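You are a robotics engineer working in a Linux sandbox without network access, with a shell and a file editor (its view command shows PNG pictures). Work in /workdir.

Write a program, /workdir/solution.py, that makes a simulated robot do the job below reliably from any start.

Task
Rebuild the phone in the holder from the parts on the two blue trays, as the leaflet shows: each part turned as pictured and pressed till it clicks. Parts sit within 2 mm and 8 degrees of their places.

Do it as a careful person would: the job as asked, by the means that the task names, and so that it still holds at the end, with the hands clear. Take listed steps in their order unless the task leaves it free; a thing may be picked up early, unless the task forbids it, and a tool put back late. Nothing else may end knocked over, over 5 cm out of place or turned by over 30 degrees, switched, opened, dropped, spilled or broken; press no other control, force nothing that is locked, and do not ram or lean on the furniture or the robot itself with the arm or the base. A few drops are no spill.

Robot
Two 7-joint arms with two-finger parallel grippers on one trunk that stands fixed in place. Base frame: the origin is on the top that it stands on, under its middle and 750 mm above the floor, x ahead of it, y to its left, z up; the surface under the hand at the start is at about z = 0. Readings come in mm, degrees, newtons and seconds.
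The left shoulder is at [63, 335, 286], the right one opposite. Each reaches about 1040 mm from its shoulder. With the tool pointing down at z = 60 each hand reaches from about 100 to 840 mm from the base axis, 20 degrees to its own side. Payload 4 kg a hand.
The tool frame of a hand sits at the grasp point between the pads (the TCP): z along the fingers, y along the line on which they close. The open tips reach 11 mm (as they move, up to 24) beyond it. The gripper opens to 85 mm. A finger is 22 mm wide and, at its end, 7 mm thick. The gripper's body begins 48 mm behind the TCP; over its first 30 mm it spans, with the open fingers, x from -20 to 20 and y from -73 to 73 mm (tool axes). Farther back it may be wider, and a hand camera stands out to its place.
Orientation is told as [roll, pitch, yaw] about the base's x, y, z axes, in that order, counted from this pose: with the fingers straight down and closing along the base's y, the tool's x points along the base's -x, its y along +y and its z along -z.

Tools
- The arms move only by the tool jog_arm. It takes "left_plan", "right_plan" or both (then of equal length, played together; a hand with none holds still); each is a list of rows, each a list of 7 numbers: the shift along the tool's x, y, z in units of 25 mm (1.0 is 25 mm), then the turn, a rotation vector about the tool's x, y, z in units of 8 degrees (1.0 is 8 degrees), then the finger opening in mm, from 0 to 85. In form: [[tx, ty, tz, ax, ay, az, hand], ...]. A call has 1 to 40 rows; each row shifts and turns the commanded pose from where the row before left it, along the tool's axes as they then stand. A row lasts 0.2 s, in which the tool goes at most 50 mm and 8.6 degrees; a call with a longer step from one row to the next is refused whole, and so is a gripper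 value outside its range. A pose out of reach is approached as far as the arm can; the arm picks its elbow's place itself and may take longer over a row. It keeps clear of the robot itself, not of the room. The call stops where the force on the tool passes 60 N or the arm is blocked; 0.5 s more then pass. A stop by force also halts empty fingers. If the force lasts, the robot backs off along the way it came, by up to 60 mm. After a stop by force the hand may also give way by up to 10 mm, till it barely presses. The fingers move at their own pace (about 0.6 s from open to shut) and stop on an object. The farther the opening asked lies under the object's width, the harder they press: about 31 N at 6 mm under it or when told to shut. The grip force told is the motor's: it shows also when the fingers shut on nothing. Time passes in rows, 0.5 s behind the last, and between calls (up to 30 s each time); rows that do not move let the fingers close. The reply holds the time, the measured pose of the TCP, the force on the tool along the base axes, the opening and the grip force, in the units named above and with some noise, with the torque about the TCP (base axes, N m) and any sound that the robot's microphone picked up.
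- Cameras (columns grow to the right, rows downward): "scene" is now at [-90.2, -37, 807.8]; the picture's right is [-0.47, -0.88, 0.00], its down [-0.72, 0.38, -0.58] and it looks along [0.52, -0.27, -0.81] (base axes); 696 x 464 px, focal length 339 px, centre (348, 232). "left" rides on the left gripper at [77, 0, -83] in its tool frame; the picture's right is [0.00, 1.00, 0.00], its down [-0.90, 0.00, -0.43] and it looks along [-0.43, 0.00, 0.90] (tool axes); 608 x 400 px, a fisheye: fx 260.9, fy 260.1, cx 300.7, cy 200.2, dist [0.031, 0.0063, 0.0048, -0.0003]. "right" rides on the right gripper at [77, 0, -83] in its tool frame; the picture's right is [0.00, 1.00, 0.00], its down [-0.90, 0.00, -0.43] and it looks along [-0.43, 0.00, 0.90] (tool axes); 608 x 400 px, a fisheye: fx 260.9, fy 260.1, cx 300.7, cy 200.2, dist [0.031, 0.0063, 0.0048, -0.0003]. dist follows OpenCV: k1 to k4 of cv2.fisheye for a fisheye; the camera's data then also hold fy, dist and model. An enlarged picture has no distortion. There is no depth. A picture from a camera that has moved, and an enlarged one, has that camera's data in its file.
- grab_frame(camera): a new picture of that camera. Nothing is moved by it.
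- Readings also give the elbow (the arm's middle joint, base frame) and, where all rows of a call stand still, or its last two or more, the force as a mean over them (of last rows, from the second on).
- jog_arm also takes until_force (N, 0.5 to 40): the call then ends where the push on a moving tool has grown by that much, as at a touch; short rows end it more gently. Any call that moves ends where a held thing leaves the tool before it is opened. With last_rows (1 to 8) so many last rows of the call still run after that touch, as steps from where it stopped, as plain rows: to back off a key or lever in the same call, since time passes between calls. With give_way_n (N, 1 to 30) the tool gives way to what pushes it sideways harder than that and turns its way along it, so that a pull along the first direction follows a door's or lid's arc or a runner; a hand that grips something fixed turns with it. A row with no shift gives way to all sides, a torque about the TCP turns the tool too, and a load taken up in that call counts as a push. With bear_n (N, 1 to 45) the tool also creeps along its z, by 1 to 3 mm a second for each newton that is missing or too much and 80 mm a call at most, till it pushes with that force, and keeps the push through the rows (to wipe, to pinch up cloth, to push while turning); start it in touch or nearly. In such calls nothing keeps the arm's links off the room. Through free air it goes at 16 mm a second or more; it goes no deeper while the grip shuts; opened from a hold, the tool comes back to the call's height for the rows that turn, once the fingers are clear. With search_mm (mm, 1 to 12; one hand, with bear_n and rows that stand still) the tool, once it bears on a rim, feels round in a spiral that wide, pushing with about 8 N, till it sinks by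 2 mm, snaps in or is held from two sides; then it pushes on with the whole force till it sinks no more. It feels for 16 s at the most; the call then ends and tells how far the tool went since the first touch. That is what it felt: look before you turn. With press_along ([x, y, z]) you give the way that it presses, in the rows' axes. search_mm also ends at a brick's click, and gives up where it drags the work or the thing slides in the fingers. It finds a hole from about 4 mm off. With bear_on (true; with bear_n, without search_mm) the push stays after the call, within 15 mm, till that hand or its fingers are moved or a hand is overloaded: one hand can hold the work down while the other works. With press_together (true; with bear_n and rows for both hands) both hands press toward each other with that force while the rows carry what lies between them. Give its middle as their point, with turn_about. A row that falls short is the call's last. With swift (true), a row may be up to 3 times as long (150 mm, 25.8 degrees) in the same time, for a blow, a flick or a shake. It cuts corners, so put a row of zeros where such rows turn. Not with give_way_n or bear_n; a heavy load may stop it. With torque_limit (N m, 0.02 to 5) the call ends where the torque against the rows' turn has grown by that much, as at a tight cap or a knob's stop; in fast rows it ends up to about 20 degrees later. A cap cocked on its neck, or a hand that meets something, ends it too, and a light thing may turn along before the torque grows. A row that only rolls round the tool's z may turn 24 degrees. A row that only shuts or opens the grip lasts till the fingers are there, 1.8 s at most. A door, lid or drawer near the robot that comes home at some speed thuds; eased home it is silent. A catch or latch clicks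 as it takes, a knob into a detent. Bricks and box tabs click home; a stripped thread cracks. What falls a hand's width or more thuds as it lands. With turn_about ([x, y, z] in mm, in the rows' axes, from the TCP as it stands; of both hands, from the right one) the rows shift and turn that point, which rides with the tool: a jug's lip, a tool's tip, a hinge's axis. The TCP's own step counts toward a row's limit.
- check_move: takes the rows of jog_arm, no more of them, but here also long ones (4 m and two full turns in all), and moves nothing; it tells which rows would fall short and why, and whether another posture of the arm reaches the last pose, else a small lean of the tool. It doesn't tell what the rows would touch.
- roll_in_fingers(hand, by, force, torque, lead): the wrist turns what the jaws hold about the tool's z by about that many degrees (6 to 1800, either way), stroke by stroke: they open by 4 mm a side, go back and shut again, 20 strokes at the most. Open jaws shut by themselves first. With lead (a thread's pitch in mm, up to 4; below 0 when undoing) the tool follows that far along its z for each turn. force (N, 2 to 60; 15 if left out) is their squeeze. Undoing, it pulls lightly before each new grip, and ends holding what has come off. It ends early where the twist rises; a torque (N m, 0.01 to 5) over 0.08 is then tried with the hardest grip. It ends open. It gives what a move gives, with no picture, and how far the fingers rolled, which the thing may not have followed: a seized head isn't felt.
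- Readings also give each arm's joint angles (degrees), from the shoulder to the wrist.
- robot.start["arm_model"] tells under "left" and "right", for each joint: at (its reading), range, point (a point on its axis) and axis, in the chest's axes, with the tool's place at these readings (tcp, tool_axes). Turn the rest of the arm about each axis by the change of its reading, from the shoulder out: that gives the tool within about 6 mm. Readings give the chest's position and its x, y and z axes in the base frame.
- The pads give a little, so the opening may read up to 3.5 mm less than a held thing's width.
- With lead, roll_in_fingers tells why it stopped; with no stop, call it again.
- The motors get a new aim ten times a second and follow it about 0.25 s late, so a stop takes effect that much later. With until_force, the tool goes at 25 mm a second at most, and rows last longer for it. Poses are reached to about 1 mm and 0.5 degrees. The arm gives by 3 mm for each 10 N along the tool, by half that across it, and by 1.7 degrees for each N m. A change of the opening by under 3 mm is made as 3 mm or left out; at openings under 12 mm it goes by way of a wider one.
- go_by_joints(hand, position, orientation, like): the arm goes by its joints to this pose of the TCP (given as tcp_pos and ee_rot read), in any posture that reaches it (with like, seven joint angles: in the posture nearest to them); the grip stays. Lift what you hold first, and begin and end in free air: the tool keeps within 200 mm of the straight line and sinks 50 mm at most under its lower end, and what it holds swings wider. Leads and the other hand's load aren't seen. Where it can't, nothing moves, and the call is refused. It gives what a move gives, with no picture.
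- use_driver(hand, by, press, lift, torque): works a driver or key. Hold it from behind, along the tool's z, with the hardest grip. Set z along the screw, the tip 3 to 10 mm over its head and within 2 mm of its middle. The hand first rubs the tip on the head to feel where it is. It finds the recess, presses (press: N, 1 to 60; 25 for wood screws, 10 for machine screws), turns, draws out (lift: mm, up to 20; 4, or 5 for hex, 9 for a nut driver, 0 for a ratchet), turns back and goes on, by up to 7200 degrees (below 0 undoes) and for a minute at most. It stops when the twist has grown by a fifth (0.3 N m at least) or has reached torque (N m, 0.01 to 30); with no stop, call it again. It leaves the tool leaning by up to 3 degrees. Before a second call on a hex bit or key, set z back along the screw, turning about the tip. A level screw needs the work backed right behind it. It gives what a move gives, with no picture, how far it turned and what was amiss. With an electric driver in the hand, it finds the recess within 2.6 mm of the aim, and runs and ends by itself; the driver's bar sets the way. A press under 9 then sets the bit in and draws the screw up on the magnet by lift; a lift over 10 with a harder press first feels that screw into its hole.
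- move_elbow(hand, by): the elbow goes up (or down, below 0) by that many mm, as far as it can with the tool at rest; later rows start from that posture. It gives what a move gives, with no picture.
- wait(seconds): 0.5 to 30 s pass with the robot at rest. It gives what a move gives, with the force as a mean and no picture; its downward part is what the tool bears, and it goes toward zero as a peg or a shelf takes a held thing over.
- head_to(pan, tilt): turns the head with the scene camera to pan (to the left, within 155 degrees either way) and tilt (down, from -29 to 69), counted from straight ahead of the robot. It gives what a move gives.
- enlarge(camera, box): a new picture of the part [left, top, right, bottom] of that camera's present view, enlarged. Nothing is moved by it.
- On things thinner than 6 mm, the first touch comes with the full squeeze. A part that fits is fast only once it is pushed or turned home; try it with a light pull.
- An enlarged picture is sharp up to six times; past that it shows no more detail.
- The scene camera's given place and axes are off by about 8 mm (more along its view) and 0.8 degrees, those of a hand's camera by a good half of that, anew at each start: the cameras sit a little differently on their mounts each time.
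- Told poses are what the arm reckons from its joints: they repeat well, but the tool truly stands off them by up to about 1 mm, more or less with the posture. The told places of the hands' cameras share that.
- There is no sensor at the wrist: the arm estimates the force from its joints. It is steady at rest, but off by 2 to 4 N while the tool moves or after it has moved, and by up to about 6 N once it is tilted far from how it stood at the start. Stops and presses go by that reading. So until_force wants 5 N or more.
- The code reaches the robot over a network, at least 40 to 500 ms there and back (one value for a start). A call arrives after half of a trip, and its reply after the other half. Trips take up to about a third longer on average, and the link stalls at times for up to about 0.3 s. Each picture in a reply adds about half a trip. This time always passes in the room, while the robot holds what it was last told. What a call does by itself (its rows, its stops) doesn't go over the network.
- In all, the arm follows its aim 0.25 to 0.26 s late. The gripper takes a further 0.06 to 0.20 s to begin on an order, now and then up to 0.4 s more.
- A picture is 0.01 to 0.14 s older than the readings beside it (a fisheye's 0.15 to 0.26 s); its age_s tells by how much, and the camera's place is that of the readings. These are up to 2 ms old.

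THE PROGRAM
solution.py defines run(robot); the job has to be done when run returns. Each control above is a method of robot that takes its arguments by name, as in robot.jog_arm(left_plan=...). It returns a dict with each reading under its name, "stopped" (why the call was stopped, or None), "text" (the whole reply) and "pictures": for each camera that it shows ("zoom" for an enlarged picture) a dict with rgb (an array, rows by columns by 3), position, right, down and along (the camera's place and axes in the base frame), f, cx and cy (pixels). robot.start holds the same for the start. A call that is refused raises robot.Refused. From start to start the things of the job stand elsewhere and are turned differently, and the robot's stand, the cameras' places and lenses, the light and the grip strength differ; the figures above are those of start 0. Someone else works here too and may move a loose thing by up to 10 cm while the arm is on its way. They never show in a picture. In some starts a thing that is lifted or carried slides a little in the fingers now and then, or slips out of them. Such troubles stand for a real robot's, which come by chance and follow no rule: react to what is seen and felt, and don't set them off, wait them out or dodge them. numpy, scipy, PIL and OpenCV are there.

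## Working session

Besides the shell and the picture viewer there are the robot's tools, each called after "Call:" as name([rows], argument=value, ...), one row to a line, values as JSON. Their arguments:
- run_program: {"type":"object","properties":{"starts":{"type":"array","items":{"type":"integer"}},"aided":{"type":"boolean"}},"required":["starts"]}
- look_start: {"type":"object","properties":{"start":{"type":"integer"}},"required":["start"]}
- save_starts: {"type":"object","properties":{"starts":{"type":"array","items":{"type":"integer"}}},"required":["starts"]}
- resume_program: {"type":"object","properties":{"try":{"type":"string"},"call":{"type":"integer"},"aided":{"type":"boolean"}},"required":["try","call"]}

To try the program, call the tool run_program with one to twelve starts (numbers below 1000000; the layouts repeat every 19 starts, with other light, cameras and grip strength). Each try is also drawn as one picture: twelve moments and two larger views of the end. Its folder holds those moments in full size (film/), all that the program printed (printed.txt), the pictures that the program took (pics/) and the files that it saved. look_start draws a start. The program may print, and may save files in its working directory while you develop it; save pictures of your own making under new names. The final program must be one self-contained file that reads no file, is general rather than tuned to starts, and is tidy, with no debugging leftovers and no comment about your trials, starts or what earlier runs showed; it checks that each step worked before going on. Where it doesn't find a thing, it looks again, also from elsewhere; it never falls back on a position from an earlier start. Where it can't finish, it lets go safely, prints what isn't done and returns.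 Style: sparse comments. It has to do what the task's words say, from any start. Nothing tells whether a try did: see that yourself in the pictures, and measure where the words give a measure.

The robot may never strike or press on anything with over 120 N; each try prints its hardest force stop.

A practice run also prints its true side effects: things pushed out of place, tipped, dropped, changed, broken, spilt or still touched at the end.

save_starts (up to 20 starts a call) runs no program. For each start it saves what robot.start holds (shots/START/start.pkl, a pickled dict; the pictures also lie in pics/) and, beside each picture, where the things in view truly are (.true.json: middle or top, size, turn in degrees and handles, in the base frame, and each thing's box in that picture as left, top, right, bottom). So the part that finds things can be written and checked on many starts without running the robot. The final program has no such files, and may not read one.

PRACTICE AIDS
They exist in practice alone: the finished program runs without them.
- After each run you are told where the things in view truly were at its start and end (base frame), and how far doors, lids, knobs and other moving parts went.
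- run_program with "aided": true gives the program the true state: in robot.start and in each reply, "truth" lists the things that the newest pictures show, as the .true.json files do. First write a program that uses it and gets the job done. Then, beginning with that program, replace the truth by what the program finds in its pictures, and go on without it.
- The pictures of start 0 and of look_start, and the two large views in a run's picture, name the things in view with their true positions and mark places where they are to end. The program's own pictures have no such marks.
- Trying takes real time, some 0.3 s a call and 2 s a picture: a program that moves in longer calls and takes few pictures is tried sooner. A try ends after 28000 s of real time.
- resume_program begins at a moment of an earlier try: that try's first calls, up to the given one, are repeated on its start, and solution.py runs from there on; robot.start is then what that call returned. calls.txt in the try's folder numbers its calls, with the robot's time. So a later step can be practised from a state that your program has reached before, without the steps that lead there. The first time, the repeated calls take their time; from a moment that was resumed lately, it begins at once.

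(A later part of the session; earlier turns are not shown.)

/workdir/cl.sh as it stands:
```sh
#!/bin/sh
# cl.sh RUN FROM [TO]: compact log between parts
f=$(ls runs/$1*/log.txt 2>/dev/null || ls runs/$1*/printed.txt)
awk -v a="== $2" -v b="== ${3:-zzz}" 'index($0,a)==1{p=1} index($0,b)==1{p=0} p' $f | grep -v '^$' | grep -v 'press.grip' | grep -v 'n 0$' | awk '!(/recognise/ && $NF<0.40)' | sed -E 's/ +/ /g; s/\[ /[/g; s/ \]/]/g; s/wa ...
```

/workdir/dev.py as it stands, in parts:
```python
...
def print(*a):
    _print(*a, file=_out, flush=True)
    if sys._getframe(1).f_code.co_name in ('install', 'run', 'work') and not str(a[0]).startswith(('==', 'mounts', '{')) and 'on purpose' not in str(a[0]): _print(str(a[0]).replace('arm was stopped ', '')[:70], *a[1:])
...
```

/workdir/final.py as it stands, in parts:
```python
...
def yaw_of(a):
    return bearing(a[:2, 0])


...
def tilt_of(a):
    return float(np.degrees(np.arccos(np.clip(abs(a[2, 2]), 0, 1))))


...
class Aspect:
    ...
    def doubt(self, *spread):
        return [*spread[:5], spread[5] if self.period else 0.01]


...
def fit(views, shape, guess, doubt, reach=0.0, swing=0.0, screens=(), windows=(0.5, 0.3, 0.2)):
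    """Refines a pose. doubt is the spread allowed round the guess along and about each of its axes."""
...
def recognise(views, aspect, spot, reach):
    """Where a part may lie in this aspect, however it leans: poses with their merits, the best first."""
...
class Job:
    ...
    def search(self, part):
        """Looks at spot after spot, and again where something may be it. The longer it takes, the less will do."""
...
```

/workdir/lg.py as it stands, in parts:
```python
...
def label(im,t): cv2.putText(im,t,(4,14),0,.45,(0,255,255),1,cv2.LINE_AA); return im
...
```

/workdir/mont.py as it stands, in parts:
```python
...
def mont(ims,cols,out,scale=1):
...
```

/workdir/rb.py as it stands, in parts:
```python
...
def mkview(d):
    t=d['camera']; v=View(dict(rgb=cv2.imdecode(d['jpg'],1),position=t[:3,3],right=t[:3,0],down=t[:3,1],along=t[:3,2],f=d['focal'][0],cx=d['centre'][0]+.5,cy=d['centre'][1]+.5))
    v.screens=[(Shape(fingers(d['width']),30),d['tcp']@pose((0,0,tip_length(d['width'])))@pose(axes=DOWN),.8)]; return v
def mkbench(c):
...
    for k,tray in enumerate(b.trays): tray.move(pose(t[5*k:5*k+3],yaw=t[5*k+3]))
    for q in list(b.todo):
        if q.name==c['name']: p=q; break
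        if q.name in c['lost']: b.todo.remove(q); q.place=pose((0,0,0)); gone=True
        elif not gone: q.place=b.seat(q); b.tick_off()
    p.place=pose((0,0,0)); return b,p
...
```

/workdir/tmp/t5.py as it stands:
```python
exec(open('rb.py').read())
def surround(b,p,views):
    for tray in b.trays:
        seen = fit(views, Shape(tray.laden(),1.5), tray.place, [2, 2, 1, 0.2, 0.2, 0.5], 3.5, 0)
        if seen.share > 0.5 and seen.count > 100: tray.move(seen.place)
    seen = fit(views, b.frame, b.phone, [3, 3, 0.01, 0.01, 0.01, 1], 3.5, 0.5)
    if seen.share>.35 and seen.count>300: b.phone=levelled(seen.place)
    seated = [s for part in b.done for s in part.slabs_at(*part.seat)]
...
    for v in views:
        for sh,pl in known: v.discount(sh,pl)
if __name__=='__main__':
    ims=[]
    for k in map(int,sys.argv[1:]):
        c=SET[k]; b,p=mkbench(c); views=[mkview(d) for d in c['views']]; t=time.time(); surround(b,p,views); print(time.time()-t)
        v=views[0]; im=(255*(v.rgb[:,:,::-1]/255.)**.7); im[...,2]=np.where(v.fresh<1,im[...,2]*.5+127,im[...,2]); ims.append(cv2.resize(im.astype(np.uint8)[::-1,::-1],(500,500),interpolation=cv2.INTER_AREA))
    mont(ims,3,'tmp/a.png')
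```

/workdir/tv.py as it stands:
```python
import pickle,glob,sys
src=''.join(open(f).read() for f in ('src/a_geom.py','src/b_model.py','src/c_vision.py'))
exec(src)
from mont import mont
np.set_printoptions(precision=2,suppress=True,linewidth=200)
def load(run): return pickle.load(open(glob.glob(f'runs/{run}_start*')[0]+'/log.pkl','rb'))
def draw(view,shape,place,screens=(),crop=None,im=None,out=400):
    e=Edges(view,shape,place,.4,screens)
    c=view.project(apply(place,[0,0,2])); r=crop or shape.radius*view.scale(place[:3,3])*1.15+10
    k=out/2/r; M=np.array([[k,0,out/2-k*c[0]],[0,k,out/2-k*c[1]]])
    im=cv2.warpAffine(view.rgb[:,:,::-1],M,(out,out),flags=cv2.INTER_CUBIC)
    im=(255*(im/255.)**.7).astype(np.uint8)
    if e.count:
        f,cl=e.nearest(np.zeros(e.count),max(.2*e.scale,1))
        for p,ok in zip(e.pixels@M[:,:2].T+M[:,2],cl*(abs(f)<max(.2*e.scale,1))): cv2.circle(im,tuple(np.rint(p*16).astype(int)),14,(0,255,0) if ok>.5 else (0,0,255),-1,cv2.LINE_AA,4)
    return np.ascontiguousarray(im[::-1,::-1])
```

```bash
cd /workdir; grep -l "held thing left" runs/*/log.txt runs/*/printed.txt 2>/dev/null | head -30; grep -h "held thing left" runs/0[123]*/printed.txt | cut -c1-150 | head -20; cat lg.py rb.py mkset.py tmp/t6.py tmp/t7.py
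```

```text
runs/024_start7/log.txt
runs/025_start7/log.txt
runs/026_start41/log.txt
runs/026_start43/log.txt
runs/027_start13/log.txt
runs/029_start13/log.txt
runs/031_start43/log.txt
runs/032_start13/log.txt
runs/032_start7/log.txt
runs/034_start18/log.txt
runs/034_start9/log.txt
runs/035_start73/log.txt
runs/010_start11/printed.txt
runs/019_start11/printed.txt
runs/020_start11/printed.txt
runs/021_start7/printed.txt
runs/026_start41/printed.txt
runs/026_start43/printed.txt
runs/029_start13/printed.txt
runs/031_start43/printed.txt
<run_path>.Trouble: the right arm was stopped: stopped in row 2 (right hand): the held thing left the tool; the commanded pose is now the measured one
126 l take.grip tips [354.   -58.48  21.99] F [0.2 2.1 1.2] w 4.7 0.0 STOP ['stopped in row 2 (left hand): the held thing left the tool; the commanded
145 l take.grip tips [353.24 -60.2   23.96] F [ 1.  -0.2  0.2] w 5.9 0.1 STOP ['heard: pop', 'stopped in row 1 (left hand): the held thing left the to
203 l lay.go tips [324.   -74.21  29.63] F [ 0.2 -0.8  0. ] w 48.4 0.0 STOP ['stopped in row 6 (left hand): the held thing left the tool; the commande
main board: the left arm was stopped (stopped in row 6 (left hand): the held thing left the tool; the commanded pose is now the measured one); trying 
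444 r lay.go tips [248.3  -64.49  25.12] F [-0.5 -0.7 -0.1] w 14.0 0.0 STOP ['stopped in row 2 (right hand): the held thing left the tool; the command
loudspeaker: the right arm was stopped (stopped in row 2 (right hand): the held thing left the tool; the commanded pose is now the measured one); tryi
slim battery: the right arm was stopped (stopped in row 6 (right hand): the held thing left the tool; the comm
board cover: the right arm was stopped (stopped in row 4 (right hand): the held thing left the tool; the comma
<run_path>.Trouble: the right arm was stopped (stopped in row 3 (right hand): the held thing left the tool; the commanded pose is now the measured one
sim reader: the right arm was stopped (stopped in row 9 (right hand): the held thing left the tool; the commanded pose is now the 
slim battery: the right arm was stopped (stopped in row 7 (right hand): the held thing left the tool; the commanded pose is now th
exec(open('mb.py').read()); exec(open('src/d_arm.py').read())
def logs(run,only=None):
    L=pickle.load(open(glob.glob(f'runs/{run}*')[0]+'/log.pkl','rb')); V=[]
    for i,d in enumerate(L['views']):
        if only is not None and i not in only: V.append(None); continue
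        t=d['camera'] if 'camera' in d else nudged(d['told'],d['mount']); v=View(dict(rgb=cv2.imdecode(d['jpg'],1),position=t[:3,3],right=t[:3,0],down=t[:3,1],along=t[:3,2],f=d['focal'][0],cx=d['centre'][0]+.5,cy=d['centre'][1]+.5))
        v.tag,v.tcp,v.width,v.side,v.point=d['tag'],d['tcp'],d['width'],d['side'],d.get('point'); v.screens=[(Shape(fingers(v.width),30),v.tcp@pose((0,0,tip_length(v.width)))@pose(axes=DOWN),.8)]; V.append(v)
    for f in L['fits']:
      if only is None or f['view'] in only: f['scr']=[(Shape(a,30 if len(a)==6 and a[0][2]==22 else 1.0),b,c) for a,b,c in f['screens']]
    return V,L['fits']
def label(im,t): cv2.putText(im,t,(4,14),0,.45,(0,255,255),1,cv2.LINE_AA); return im
if __name__=='__main__' and len(sys.argv)>2 and sys.argv[0]=='lg.py':
    V,F=logs(sys.argv[1],[int(a.rstrip('pf')) for a in sys.argv[3:]]); c=int(sys.argv[2]); s=1500//c; ims=[]
    for a in sys.argv[3:]:
        i=int(a.rstrip('pf')); v=V[i]; fs=[f for f in F if f['view']==i and (f['who']=='watch_phone')==a.endswith('f')]
        if fs and not a.endswith('p'):
            f=fs[-1] if not any(f['who']=='recognise' for f in fs) else max([f for f in fs if f['who']=='recognise'],key=lambda f:f['share'])
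            im=over(v,Shape(f['slabs'],.8),f['place'],s/608,f['scr']) if a.endswith('f') else draw(v,Shape(f['slabs'],.5),f['place'],f['scr'],out=s)
        else: im=np.ascontiguousarray((255*(cv2.resize(v.rgb[::-1,::-1,::-1],(s,s),interpolation=cv2.INTER_AREA)/255.)**.7).astype(np.uint8))
        ims.append(label(im,f'{i} {v.tag}'))
    mont(ims,c,'tmp/a.png')
exec(open('lg.py').read().split("if __name__")[0]); exec(open('src/e_job.py').read())
import time
SET=pickle.load(open('tmp/set.pkl','rb'))
def mkview(d):
    t=d['camera']; v=View(dict(rgb=cv2.imdecode(d['jpg'],1),position=t[:3,3],right=t[:3,0],down=t[:3,1],along=t[:3,2],f=d['focal'][0],cx=d['centre'][0]+.5,cy=d['centre'][1]+.5))
    v.screens=[(Shape(fingers(d['width']),30),d['tcp']@pose((0,0,tip_length(d['width'])))@pose(axes=DOWN),.8)]; return v
def mkbench(c):
    gone=False; b=Bench(); b.phone=pose(c['phone'][:3],yaw=c['phone'][3]); t=c['trays']
    for k,tray in enumerate(b.trays): tray.move(pose(t[5*k:5*k+3],yaw=t[5*k+3]))
    for q in list(b.todo):
        if q.name==c['name']: p=q; break
        if q.name in c['lost']: b.todo.remove(q); q.place=pose((0,0,0)); gone=True
        elif not gone: q.place=b.seat(q); b.tick_off()
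    p.place=pose((0,0,0)); return b,p
def crop(v,point,r,out):
    c=v.project(np.array(point,float)); r=r*v.scale(np.array(point,float)); k=out/2/r; M=np.array([[k,0,out/2-k*c[0]],[0,k,out/2-k*c[1]]])
    return np.ascontiguousarray((255*(cv2.warpAffine(v.rgb[:,:,::-1],M,(out,out),flags=cv2.INTER_CUBIC)/255.)**.7).astype(np.uint8)[::-1,::-1])
import sys,glob,re,pickle,numpy as np,os
out=pickle.load(open('tmp/set.pkl','rb')) if os.path.exists('tmp/set.pkl') else []
num=lambda s:[float(x) for x in re.findall(r'-?\d+\.?\d*',s)]
for run in sys.argv[1:]:
    d=glob.glob(f'runs/{run}*')[0]; L=pickle.load(open(d+'/log.pkl','rb')); V=L['views']; lines=open(d+'/log.txt').read().split('\n')
    out=[c for c in out if c['run']!=run]
    m=[l for l in lines if l.startswith('mounts')][0]; ph=num(m.split('phone')[1].split('trays')[0]); tr=num(m.split('trays')[1])
    I=[i for i,v in enumerate(V) if v['tag'].endswith(' inspect')][::2]; k=0; seen={}; lost=[]
    for n,l in enumerate(lines):
        if l.startswith('== '): name=l[3:]
        if l.startswith(('LOST','STOP')): lost.append(name)
        if l.startswith('  INSPECT'):
            spot=num(l.split(']')[0])
            if k>=len(I) or np.abs(V[I[k]]['point'][:2]-spot).max()>0.1: continue
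            i=I[k]; k+=1
            if not lines[n+1].startswith('    truth'): continue
            t=num(lines[n+1]); dist=np.abs(np.array(t[:2])-spot).max(); key=(name,*t,dist<34)
            if 34<=dist<70: continue
            seen[key]=seen.get(key,0)+1
            if seen[key]>(3 if dist<34 else 2): continue
            ref=[v for v in V[:i] if v['tag'] in (name+' locate',name+' take')][:2]
            fits=[[f for f in L['fits'] if V[f['view']] is r and f['who']!='watch_phone'] for r in ref]
            out.append(dict(run=run,name=name,i=i,spot=np.r_[spot,10],truth=t,present=dist<34,views=V[i:i+2],phone=ph,trays=tr,lost=list(lost),ref=ref,refplace=[max(f,key=lambda f:f['share'])['place'] for f in fits]))
pickle.dump(out,open('tmp/set.pkl','wb')); print(len(out),sum(c['present'] for c in out))
__name__='x'; exec(open('tmp/t5.py').read())
cv2.setNumThreads(1)
def one(k,sure=9):
    c=SET[k]; b,p=mkbench(c); views=[mkview(d) for d in c['views']]; surround(b,p,views); out=[]; t=time.time()
    for i,a in enumerate(p.aspects):
        p.aspect=a
        for q,pl in recognise(views,a,c['spot'],40):
            s=Sighting(pl,q,0)
            gap=[b.room(apply(s.place,a.sole),p,m) for m in (-1.5,0,1.5)]
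            out.append(dict(i=i,place=s.place,q=s.share,g=min(gap,key=abs),other=b.is_other(p,s.place),mid=apply(s.place,[0,0,a.top/2])))
        if out[0]['q']>sure: break
    return out,time.time()-t
if sys.argv[0].endswith('t6.py'):
  part=int(sys.argv[1]); sel=eval(sys.argv[2]); res={}
  for k in sel[part::2]:
    res[k]=one(k,float(sys.argv[3]) if len(sys.argv)>3 else 9); pickle.dump(res,open(f'tmp/r6_{part}.pkl','wb'))
import pickle,numpy as np,sys
exec(open('src/a_geom.py').read())
SET=pickle.load(open('tmp/set.pkl','rb')); R={}
for i in (0,1): R.update(pickle.load(open(f'tmp/r6_{i}.pkl','rb')))
for k in sorted(R):
    c=SET[k]; out,t=R[k]; tr=c['truth']
    for o in out: o['ok']=np.linalg.norm(o['mid'][:2]-tr[:2])<4.5
    f=lambda o:f"{'UDSS'[o['i']]}{'*' if o['ok'] else ''} {o['q']:.2f} t{tilt_of(o['place']):.0f} g{o['g']:.0f}{'o' if o['other'] else ''}"
    good=[max(g,key=lambda o:o['q']) for i in range(4) if (g:=[o for o in out if o['ok'] and o['i']==i])]
    bad=sorted([o for o in out if not o['ok'] and abs(o['g'])<4],key=lambda o:-o['q'])[:1]
    if len(sys.argv)>1 and eval(sys.argv[1]): continue
    print(k,c['name'][:8],int(tr[4]) if c['present'] else '-',f'{t:.0f}s',' | '.join(map(f,good+bad)))
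```

```bash
cd /workdir && python lg.py 036_start9 4 30p 31p 32p 33p 65p 67p 77p 79p 85p 89p 120p 135p
```

```text
(no output)
```

View /workdir/tmp/a.png

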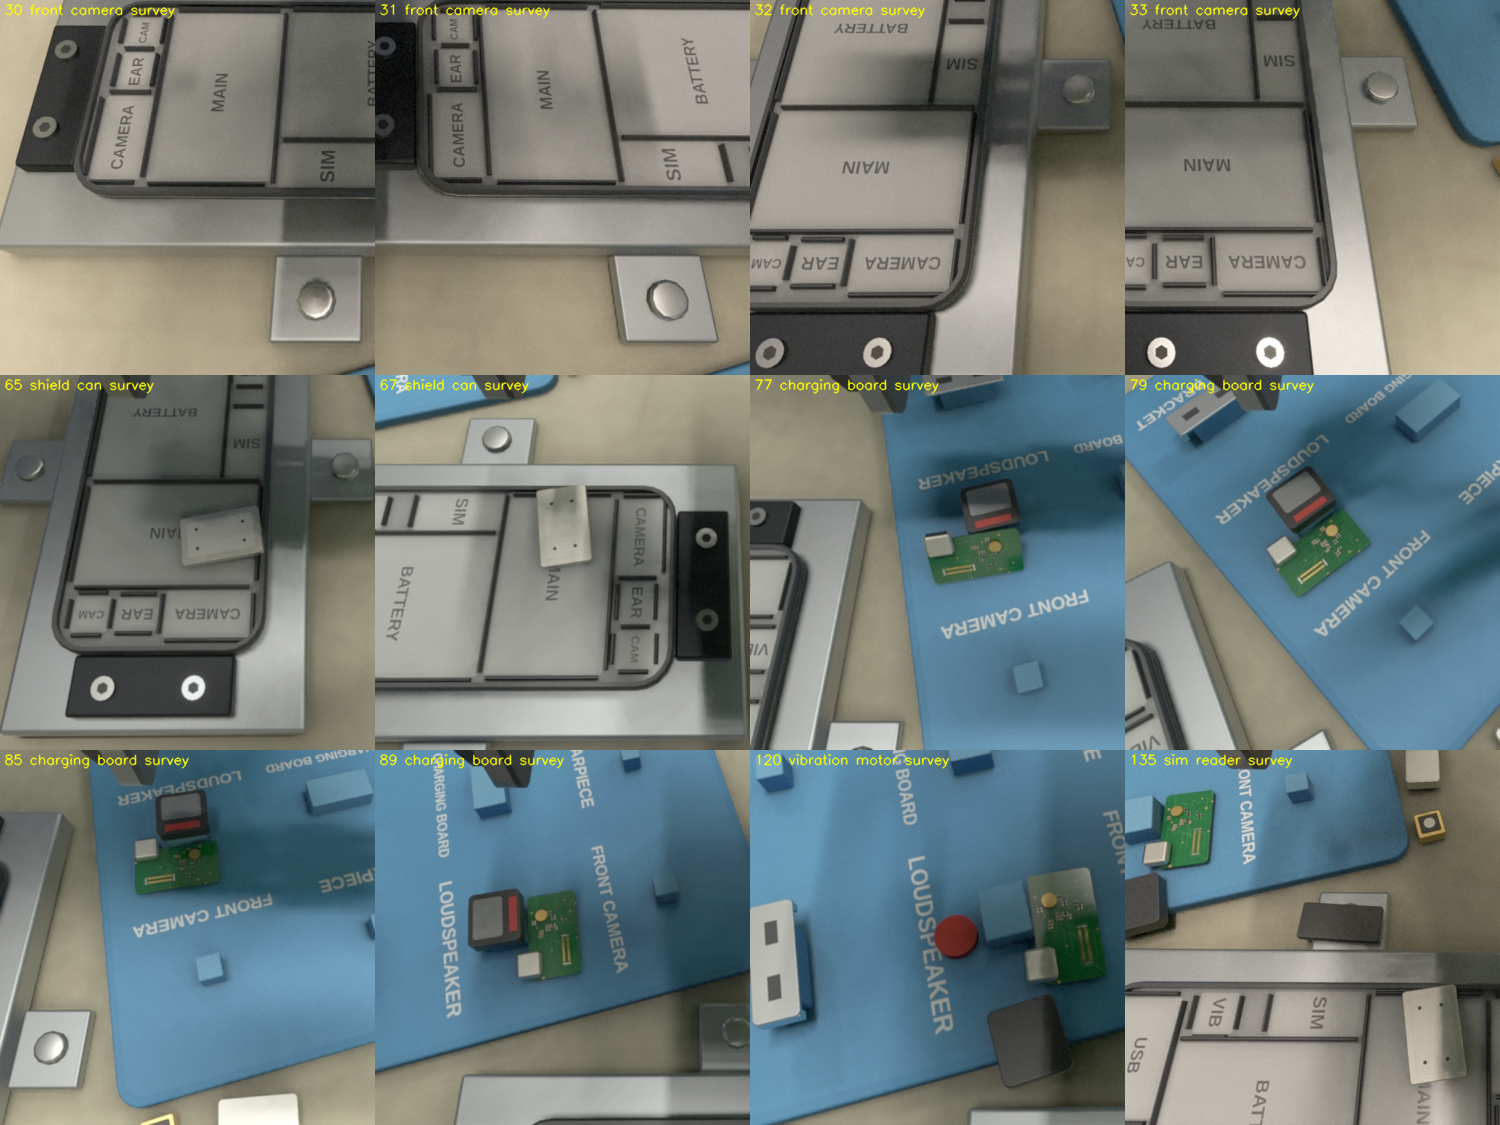

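```bash
cd /workdir && cat tmp/t5.py; cat mb.py | head -60; ./cl.sh 036_start9 shield loudspeaker | head -70
```

```text
exec(open('rb.py').read())
def surround(b,p,views):
    for tray in b.trays:
        seen = fit(views, Shape(tray.laden(),1.5), tray.place, [2, 2, 1, 0.2, 0.2, 0.5], 3.5, 0)
        if seen.share > 0.5 and seen.count > 100: tray.move(seen.place)
    seen = fit(views, b.frame, b.phone, [3, 3, 0.01, 0.01, 0.01, 1], 3.5, 0.5)
    if seen.share>.35 and seen.count>300: b.phone=levelled(seen.place)
    seated = [s for part in b.done for s in part.slabs_at(*part.seat)]
    known=[(Shape([slab(0,0,81.5,166,.8,0,11.8),*FRAME[1:],*TABS,*[disc(x,0,10,5.3,8) for x in (-53.7,53.7)],*seated],wired=True),b.phone)]+[(Shape(t.laden(),wired=True),t.place) for t in b.trays]
    for v in views:
        for sh,pl in known: v.discount(sh,pl)
if __name__=='__main__':
    ims=[]
    for k in map(int,sys.argv[1:]):
        c=SET[k]; b,p=mkbench(c); views=[mkview(d) for d in c['views']]; t=time.time(); surround(b,p,views); print(time.time()-t)
        v=views[0]; im=(255*(v.rgb[:,:,::-1]/255.)**.7); im[...,2]=np.where(v.fresh<1,im[...,2]*.5+127,im[...,2]); ims.append(cv2.resize(im.astype(np.uint8)[::-1,::-1],(500,500),interpolation=cv2.INTER_AREA))
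    mont(ims,3,'tmp/a.png')
exec(open('tv.py').read())
import copy
def bundle(views,hands,slabs,place,mounts,windows=(1,.6,.4,.3,.2,.2),shift_sd=.25,mount_sd=(3,.4),slab_sd=(1,1,1.5,1.5,.7,1,1,.3),free=None,screens=(),shifts=None,pose_sd=(1,1,.01,.01,.01,1),tie=None):
    slabs=np.array(slabs,float); s0=slabs.copy(); mounts=np.array(mounts,float); m0=mounts.copy(); shifts=np.zeros((len(views),3)) if shifts is None else shifts.copy()
    ns=slabs.size; N=ns+12+3*len(views)+6; p0=place.copy()
    sd=np.tile(slab_sd,(len(slabs),1)).astype(float)
    if free is not None: sd=sd*np.where(free,1,1e-3)
    flat=slabs[:,5]==slabs[:,6]; round_=(slabs[:,2]==slabs[:,3])&(slabs[:,4]==slabs[:,2]/2)
    sd[slabs[:,4]==0,4]=1e-3; sd[slabs[:,7]==0,7]=1e-3
    for w in windows:
        S=Shape(slabs,.5); H=np.zeros((N,N)); b=np.zeros(N); stat=np.zeros((len(slabs),3))
        for i,(v,h) in enumerate(zip(views,hands)):
            v.camera=pose(shifts[i])@nudged(v.told,mounts[h])
            e=Edges(v,S,place,2*w,screens)
            if not e.count: continue
            eye=apply(inverse(place),v.camera[:3,3]); P=S.silhouette(eye)
            idx=np.array([np.argmin(np.abs(P-p).sum(1)+100*(S.slab!=k)) for p,k in zip(e.points,e.slab)])
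            width=max(w*e.scale,5*w); f,cl=e.nearest(np.zeros(e.count),width)
            ag=cl*np.clip(1-(f/(1.5*width))**2,0,1)**2; wt=ag/(.25*max(e.scale,5))**2
            J=np.zeros((e.count,N)); n=S.normal[idx]; ax,ay=abs(n.T)
            def sh(**d):
                T=copy.copy(S)
                for k,val in d.items(): setattr(T,k,getattr(S,k)+val)
                return ((v.project(apply(place,T.silhouette(eye)[idx]))-e.pixels)*e.across).sum(1)/.01
            out=sh(xy=.01*S.normal)
            cols=[out*n[:,0],out*n[:,1],out*ax/2,out*ay/2,out*(1-ax-ay),sh(low=.01),sh(high=.01),sh(fillet=.01)]
            for k,c in enumerate(cols): J[np.arange(e.count),e.slab*8+k]=c
            for k in range(6): J[:,ns+6*h+k]=e.shift(place,nudged(v.camera,.01*np.eye(6)[k]))/.01
            for k in range(3): J[:,ns+12+3*i+k]=e.shift(place,pose(.01*np.eye(3)[k])@v.camera)/.01
            J[:,-6:]=e.slope(place)
            H+=J.T*wt@J; b+=J.T@(wt*f)
            np.add.at(stat,e.slab,np.c_[np.ones(e.count),ag,ag*(f/e.scale)**2])
        pr=np.r_[sd.ravel(),np.tile(np.repeat(mount_sd,3),2),np.full(shifts.size,shift_sd),pose_sd]
        H+=np.diag(1/pr**2); b-=np.r_[(slabs-s0).ravel(),(mounts-m0).ravel(),shifts.ravel(),difference(p0,place)]/pr**2
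        def con(terms,val=0):
            r=np.zeros(N)
            for (k,j),c in terms: r[k*8+j]+=c
            H[:]+=1e5*np.outer(r,r); b[:]-=1e5*r*(r[:ns]@slabs.ravel()-val)
        for k in range(len(slabs)):
            if flat[k]: con([((k,5),1),((k,6),-1)])
            if round_[k]: con([((k,2),1),((k,3),-1)]); con([((k,2),.5),((k,4),-1)])
        for t in tie or []: con(t)
        d=np.linalg.solve(H,b)
        slabs+=d[:ns].reshape(-1,8); mounts+=d[ns:ns+12].reshape(2,6); shifts+=d[ns+12:-6].reshape(-1,3); place=nudged(place,d[-6:])
        slabs[:,4]=np.clip(slabs[:,4],0,np.minimum(slabs[:,2],slabs[:,3])/2); slabs[:,7]=slabs[:,7].clip(0)
        slabs[s0[:,4]==0,4]=0
    for i,(v,h) in enumerate(zip(views,hands)): v.camera=pose(shifts[i])@nudged(v.told,mounts[h])
    for s,t in zip(slabs,stat): print(s,'n',int(t[0]),'share %.2f rms %.3f'%(t[1]/max(t[0],1),np.sqrt(t[2]/max(t[1],1e-6))))
    return slabs,place,mounts,shifts
def over(v,S,place,k=1.15,screens=()):
    e=Edges(v,S,place,.4,screens); im=cv2.resize(v.rgb[:,:,::-1],None,fx=k,fy=k,interpolation=cv2.INTER_CUBIC); im=(255*(im/255.)**.7).astype(np.uint8)
    if e.count:
        f,cl=e.nearest(np.zeros(e.count),max(.2*e.scale,1))
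        for p,ok in zip((e.pixels+.5)*k-.5,cl*(abs(f)<max(.2*e.scale,1))): cv2.circle(im,tuple(np.rint(p*16).astype(int)),14,(0,255,0) if ok>.5 else (0,0,255),-1,cv2.LINE_AA,4)
    return np.ascontiguousarray(im[::-1,::-1])
== shield can
 grasp ('right', 0, 0, 0, 0, True, 'shield can') ov 1.75 [58. 45. -27. 92. 25. 49. -81.] 0.7s
 v63 locate d [-0.42 -0.94 1.17 -0.2 -0.02 -0.24] z 14.17 s0.80 n 304
1149 r take.lower tips [190.24 157.81 4.9] w 31.3 0.4 STOP 
 v64 take d [-0.27 -0.5 0.2 -0.85 0.17 -0.06] z 12.67 s0.86 n 304
1155 r take.grip tips [189.63 157.25 11.26] w 23.9 18.4 
DROPPED at [330.12 -34.72 30.47]
1164 r _lay.grip tips [330.4 -34.72 29.76] w 31.9 0.2 
shield can: dropped on purpose; trying again
1165 r let_go.grip tips [330.4 -34.72 30.27] w 36.8 0.0 
 OFF False [0. -0.38 -0.] level -0.43
SEARCH
 v65 survey d [-2.01 -0.13 0.37 0.03 -0.02 0.24] z 0.37 s0.96 n 40
 v65 ph d [-0.08 0.1 -0.61 0.4 0.07 -0.09] z -1.12 s0.62 n 3367
 INSPECT [331.56 -40.08] v65 0.22 s90 [322. -36. 19.] t22 | 0.17 s0 [329. -34. 17.] t4 | -0.07 s180 [332. -35. 22.] t3 43.8s
 v67 survey d [-1.04 1.07 1.62 -0.01 -0.11 -0.56] z 1.62 s0.65 n 58
 v67 ph d [0.29 -0.38 0.52 0.32 -0.86 -0.19] z 0.02 s0.55 n 3219
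 INSPECT [331.56 -40.08] v67 0.24 s90 [321. -39. 21.] t16 | 0.19 s0 [326. -41. 26.] t49 | 0.08 s180 [333. -38. 17.] t22 36.7s
 v69 find_trays at [204.44 96.42 -1.03] yaw -75.3 tilt 0.4 s0.76
 v70 find_trays at [245.62 -294.85 -0.72] yaw -104.8 tilt 0.4 s0.73
 v71 survey d [-2.48 -1.66 0.57 0.07 -0.04 0.33] z 0.57 s0.97 n 37
 v71 ph d [-0.09 0.31 -0.32 0.69 0.28 -0.03] z -0.81 s0.61 n 3388
 INSPECT [332.63 -43.28] v71 0.18 s0 [329. -34. 17.] t4 | 0.05 s0 [332. -35. 23.] t3 | -0.00 s90 [324. -63. 9.] t21 43.4s
 v73 survey d [1.14 -0.19 0.93 0.04 -0.06 0.14] z 0.93 s0.79 n 56
 v73 ph d [0. 0.25 -0.21 0.52 0.05 0.] z -0.69 s0.58 n 2880
 INSPECT [346.12 -32.19] v73 0.16 s0 [329. -34. 18.] t5 | 0.10 s0 [332. -39. 18.] t31 | 0.09 s180 [328. -40. 16.] t21 42.4s
LOST the shield can isn't to be found
1326 r let_go.grip tips [321.6 -72.12 72.61] w 85.3 0.0 
mounts [array([74.62, -3.34, -78.92]), array([80.13, 3.26, -94.02])] phone [299.1 -50.12 -0.49] yaw -89.9 tilt 0.0 trays ['[204.44 96.42 0.]
== charging board
 grasp ('right', 0, 0, 0, 0, True, 'charging board') ov 1.20 [69. 36. -3. 103. 3. 41. -59.] 0.3s
 v75 locate d [-0.01 0.21 -0.27 0.29 0.19 -0.06] z 12.73 s0.71 n 320
1334 r take.lower tips [205.98 96.71 4.97] w 36.8 0.1 STOP 
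 v76 take d [-0.03 -0.31 0.21 0.16 0.25 -0.12] z 12.85 s0.78 n 320
1337 r take.grip tips [205.08 96.71 11.37] w 30.9 19.8 
DROPPED at [231.94 36.77 30.94]
1343 r _lay.grip tips [231.73 36.84 30.32] w 38.9 0.1 
charging board: dropped on purpose; trying again
1344 r let_go.grip tips [231.73 36.84 30.97] w 43.7 0.0 
 not located [234.86 27.23 30.82] yaw -82.9 tilt 0.0
SEARCH
 v77 survey d [0.47 0.64 -0.31 0.07 0.01 0.1] z -0.31 s0.52 n 562
 v77 ph d [-0.56 -0.05 -0.67 -0.25 1.41 0.01] z -1.11 s0.78 n 654
 INSPECT [234.86 27.23] v77 0.54 s0 [237. 34. 11.] t53 | 0.53 s90 [242. 35. 5.] t38 | 0.06 s90 [273. -9. 9.] t28 63.5s
 FOUND s0 [236.52 34.21 11.96] yaw -80.4 tilt 52.7
 grasp False [65. 27. 0. 122. -0. 31. -64.] 2.5s
1390 r free.lower tips [224.76 12.82 17.36] w 0.0 25.8 STOP 
1392 r free.slide tips [231.34 22.88 17.66] w 0.0 25.9 
 FREED to [239.32 39.06 11.96] yaw -80.4 tilt 52.7 [('push', 1)]
 not located [239.32 39.06 11.96] yaw -80.4 tilt 52.7
SEARCH
 v79 survey d [0.56 -0.29 -0.18 0.01 -0.09 -0.03] z -0.18 s0.42 n 663
 v79 ph d [0.24 0.15 0.75 0.45 -0.96 0.01] z 0.30 s0.65 n 409
 INSPECT [239.32 39.06] v79 0.27 s0 [237. 36. 6.] t2 | 0.09 s90 [253. 12. -4.] t14 | 0.05 s180 [238. 37. 5.] t17 55.9s
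 v81 survey d [-1.23 -0.34 -0.49 0.21 -0.02 0.17] z -0.49 s0.51 n 635
 v81 ph d [0.32 -0.06 -0.74 -0.15 0.16 -0.05] z -1.19 s0.68 n 730
 INSPECT [239.32 39.06] v81 0.29 s0 [237. 38. 5.] t1 | 0.27 s90 [259. -8. -1.] t13 | 0.26 s90 [247. -8. -1.] t15 58.9s
 v83 find_trays at [204.45 96.63 -1.27] yaw -75.3 tilt 0.3 s0.80
 v84 find_trays at [245.95 -295.04 -0.75] yaw -104.8 tilt 0.5 s0.73
 v85 survey d [-0.4 -0.42 0.5 0.36 -0.6 0.07] z 0.50 s0.56 n 633
 v85 ph d [-0.3 0.28 0.48 0.03 0.03 0.01] z 0.04 s0.96 n 127
 INSPECT [260.58 50.45] v85 0.32 s0 [239. 37. 10.] t36 | 0.31 s0 [237. 37. 5.] t0 | 0.25 s180 [239. 37. 6.] t3 61.5s
 v87 survey d [1.17 -2.54 0.44 -0. -0.35 0.1] z 0.44 s0.41 n 535
 v87 ph d [0.16 -0.34 -0.72 -0.42 -1.35 0.04] z -1.17 s0.87 n 364
 INSPECT [238.77 36.52] v87 0.33 s0 [236. 35. 5.] t1 | 0.26 s90 [223. 2. 1.] t6 | 0.20 s90 [240. 7. 1.] t7 62.8s
 v89 survey d [0.53 -2.5 0.29 0.11 -0.29 -0.03] z 0.29 s0.50 n 560
 v89 ph d [-0.36 0.16 0.34 0.28 1.03 0.15] z -0.11 s0.74 n 388
 INSPECT [245.77 37.3] v89 0.34 s0 [236. 36. 6.] t1 | 0.21 s0 [232. 30. 20.] t12 | 0.09 s180 [219. 34. 20.] t27 56.6s
 v91 survey d [0.14 0.05 0.3 0.46 -0.38 0.05] z 0.30 s0.47 n 577
 v91 ph d [-0.12 -0.03 -0.26 -0.06 0.49 -0.05] z -0.70 s0.79 n 372
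```

```bash
cd /workdir && cat > mkset2.py <<'E'
import sys,glob,re,pickle,numpy as np,os
out=pickle.load(open('tmp/set.pkl','rb'))
num=lambda s:[float(x) for x in re.findall(r'-?\d+\.?\d*',s)]
# hand labels: view -> (x, y, z, yaw, tilt) or None if absent
run='036_start9'
LAB={7:(333,31,2,-75,180),10:(424,19,2,-51,180),30:None,32:None,36:None,42:(322,72,3,-86,180),65:(330,-35,19,-80,5),67:(330,-35,19,-80,5),71:(330,-35,19,-80,5),73:(330,-35,19,-80,5),
 77:(237,36,7,-80,1),79:(237,36,7,-80,1),81:(237,36,7,-80,1),85:(237,36,7,-80,1),87:(237,36,7,-80,1),89:(237,36,7,-80,1),91:(237,36,7,-80,1),95:(227,8,7,110,180),118:(208,32,7,0,180),120:(208,32,7,0,180),
 124:(286,-1,8,-93,161),127:(288,-1,7,-97,160),130:(296,0,9,-93,180),132:(296,0,9,-93,180),135:(296,0,9,-93,180),137:(296,0,9,-93,180),143:(296,0,9,-93,180),145:(296,0,9,-93,180),148:(296,0,9,-93,180),164:(245,-208,15,-105,14),173:(224,-243,10,-94,39),181:(227,-29,20,-120,19),187:(197,-3,5,-100,12)}
d=glob.glob(f'runs/{run}*')[0]; L=pickle.load(open(d+'/log.pkl','rb')); V=L['views']; lines=open(d+'/log.txt').read().split('\n')
out=[c for c in out if c['run']!=run]
m=[l for l in lines if l.startswith('mounts')][0]; ph=num(m.split('phone')[1].split('trays')[0]); tr=num(m.split('trays')[1]); lost=[]
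for l in lines:
    if l.startswith('== '): name=l[3:]
    if l.startswith(('LOST','STOP')): lost.append(name)
    if l.startswith('  INSPECT'):
        i=int(re.search(r' v(\d+)',l).group(1))
        if i in LAB:
            out.append(dict(run=run,name=name,i=i,spot=np.r_[num(l.split(']')[0]),10],truth=list(LAB[i] or (0,0,0,0,0)),present=LAB[i] is not None,views=V[i:i+2],phone=ph,trays=tr,lost=list(lost))); print(len(out)-1,name,i,end='; ')
pickle.dump(out,open('tmp/set.pkl','wb'))
E
python mkset2.py; cat tmp/t9.py; cat tv.py | head -40
```

```text
193 earpiece 7; 194 earpiece 10; 195 front camera 30; 196 front camera 32; 197 front camera 36; 198 rear camera 42; 199 shield can 65; 200 shield can 67; 201 shield can 71; 202 shield can 73; 203 charging board 77; 204 charging board 79; 205 charging board 81; 206 charging board 85; 207 charging board 87; 208 charging board 89; 209 charging board 91; 210 loudspeaker 95; 211 vibration motor 118; 212 vibration motor 120; 213 sim reader 124; 214 sim reader 127; 215 sim reader 130; 216 sim reader 132; 217 sim reader 135; 218 sim reader 137; 219 sim reader 143; 220 sim reader 145; 221 sim reader 148; 222 flex strip 164; 223 flex strip 173; 224 port bracket 181; 225 port bracket 187; exec(open('tmp/t6.py').read())
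ims=[]
for k in map(int,sys.argv[1:]):
    c=SET[k]; b,p=mkbench(c); views=[mkview(d) for d in c['views']]; surround(b,p,views); tr=c['truth']; shape=p.whole; top=np.array([0,0,np.median(shape.high)])
    att=[turn([0,0,a])@turn([tr[4]+d,0,0])@turn([0,0,y]) for a in range(0,360,6) for y in (0,90,180,270) for d in (-4,4)]
    found=[]
    for sc,place in candidates(views,shape,np.array(tr[:3],float)-top,4,att,3,5,.5):
        s=fit(views, shape, place, p.doubt(3, 3, 3, 8, 8, 5), windows=(1, 0.7, 0.5, 0.3)); s.each=[fit([v],shape,s.place,p.doubt(.6,.6,.6,2,2,1)) for v in views]; s.sc=sc; found.append(s)
    s=max(found,key=lambda s:sum(e.share+e.weakest for e in s.each))
    cell=max(0.9, shape.radius / 16)
    own=candidates(views,shape,apply(s.place,top)-top,2,[s.place[:3,:3]],1,5,cell)[0][0]
    R={}
    for i in (0,1): R.update(pickle.load(open(f'tmp/r6_{i}.pkl','rb')))
    print(k,c['name'],tr,apply(s.place,[0,0,p.top/2]),[(round(e.share,2),round(e.weakest,2)) for e in s.each],'diff',difference(s.each[0].place,s.each[1].place)[:3],'coarse own',round(own,2),'rivals',np.array([o['sc'][0] for o in R[k][0]]))
    for v,e in zip(views,s.each): ims.append(label(np.ascontiguousarray(draw(v,shape,e.place,out=250)),f"{k} {e.share:.2f}"))
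mont(ims,6,'tmp/a.png')
import pickle,glob,sys
src=''.join(open(f).read() for f in ('src/a_geom.py','src/b_model.py','src/c_vision.py'))
exec(src)
from mont import mont
np.set_printoptions(precision=2,suppress=True,linewidth=200)
def load(run): return pickle.load(open(glob.glob(f'runs/{run}_start*')[0]+'/log.pkl','rb'))
def draw(view,shape,place,screens=(),crop=None,im=None,out=400):
    e=Edges(view,shape,place,.4,screens)
    c=view.project(apply(place,[0,0,2])); r=crop or shape.radius*view.scale(place[:3,3])*1.15+10
    k=out/2/r; M=np.array([[k,0,out/2-k*c[0]],[0,k,out/2-k*c[1]]])
    im=cv2.warpAffine(view.rgb[:,:,::-1],M,(out,out),flags=cv2.INTER_CUBIC)
    im=(255*(im/255.)**.7).astype(np.uint8)
    if e.count:
        f,cl=e.nearest(np.zeros(e.count),max(.2*e.scale,1))
        for p,ok in zip(e.pixels@M[:,:2].T+M[:,2],cl*(abs(f)<max(.2*e.scale,1))): cv2.circle(im,tuple(np.rint(p*16).astype(int)),14,(0,255,0) if ok>.5 else (0,0,255),-1,cv2.LINE_AA,4)
    return np.ascontiguousarray(im[::-1,::-1])
```

```bash
cd /workdir && cat > tmp/u1.py <<'E'
__name__='x'; exec(open('tmp/t6.py').read())
ims=[]
for k in map(int,sys.argv[1:]):
    c=SET[k]; b,p=mkbench(c); views=[mkview(d) for d in c['views']]; surround(b,p,views); tr=c['truth']; a=p.aspects[int(tr[4]>130)]
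    t=time.time(); f=recognise(views,a,np.array([*tr[:2],10.]),12); q,pl=f[0]
    each=[fit([v],a.whole,pl,a.doubt(1,1,1,2,2,1),1.3) for v in views]
    print(k,c['name'],tr,f'{q:.2f}',pl[:3,3],f'{yaw_of(pl):.0f} {tilt_of(pl):.0f}',[(round(e.share,2),round(e.merit,2)) for e in each],f'{time.time()-t:.0f}s')
    for v,e in zip(views,each): ims.append(label(draw(v,a.whole,e.place,out=375),f"{k} {e.share:.2f} {e.merit:.2f}"))
mont(ims,4,'tmp/a.png')
E
python tmp/u1.py 199 200 203 205 216 217
```

```text
199 shield can [330, -35, 19, -80, 5] 0.58 [329.42 -33.59  17.27] 99 4 [(np.float64(0.69), np.float64(0.61)), (np.float64(0.52), np.float64(0.54))] 9s
200 shield can [330, -35, 19, -80, 5] 0.43 [328.21 -34.66  17.69] 99 4 [(np.float64(0.5), np.float64(0.45)), (np.float64(0.55), np.float64(0.56))] 12s
203 charging board [237, 36, 7, -80, 1] 0.54 [236.52  34.21  11.42] -80 53 [(np.float64(0.59), np.float64(0.55)), (np.float64(0.57), np.float64(0.52))] 19s
205 charging board [237, 36, 7, -80, 1] 0.52 [236.52  37.77   5.39] -80 1 [(np.float64(0.64), np.float64(0.61)), (np.float64(0.53), np.float64(0.43))] 19s
216 sim reader [296, 0, 9, -93, 180] 0.39 [298.62   2.52   3.73] 87 18 [(np.float64(0.41), np.float64(0.31)), (np.float64(0.65), np.float64(0.46))] 6s
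217 sim reader [296, 0, 9, -93, 180] 0.47 [296.43  -0.66   8.54] 84 15 [(np.float64(0.58), np.float64(0.49)), (np.float64(0.59), np.float64(0.45))] 6s
```

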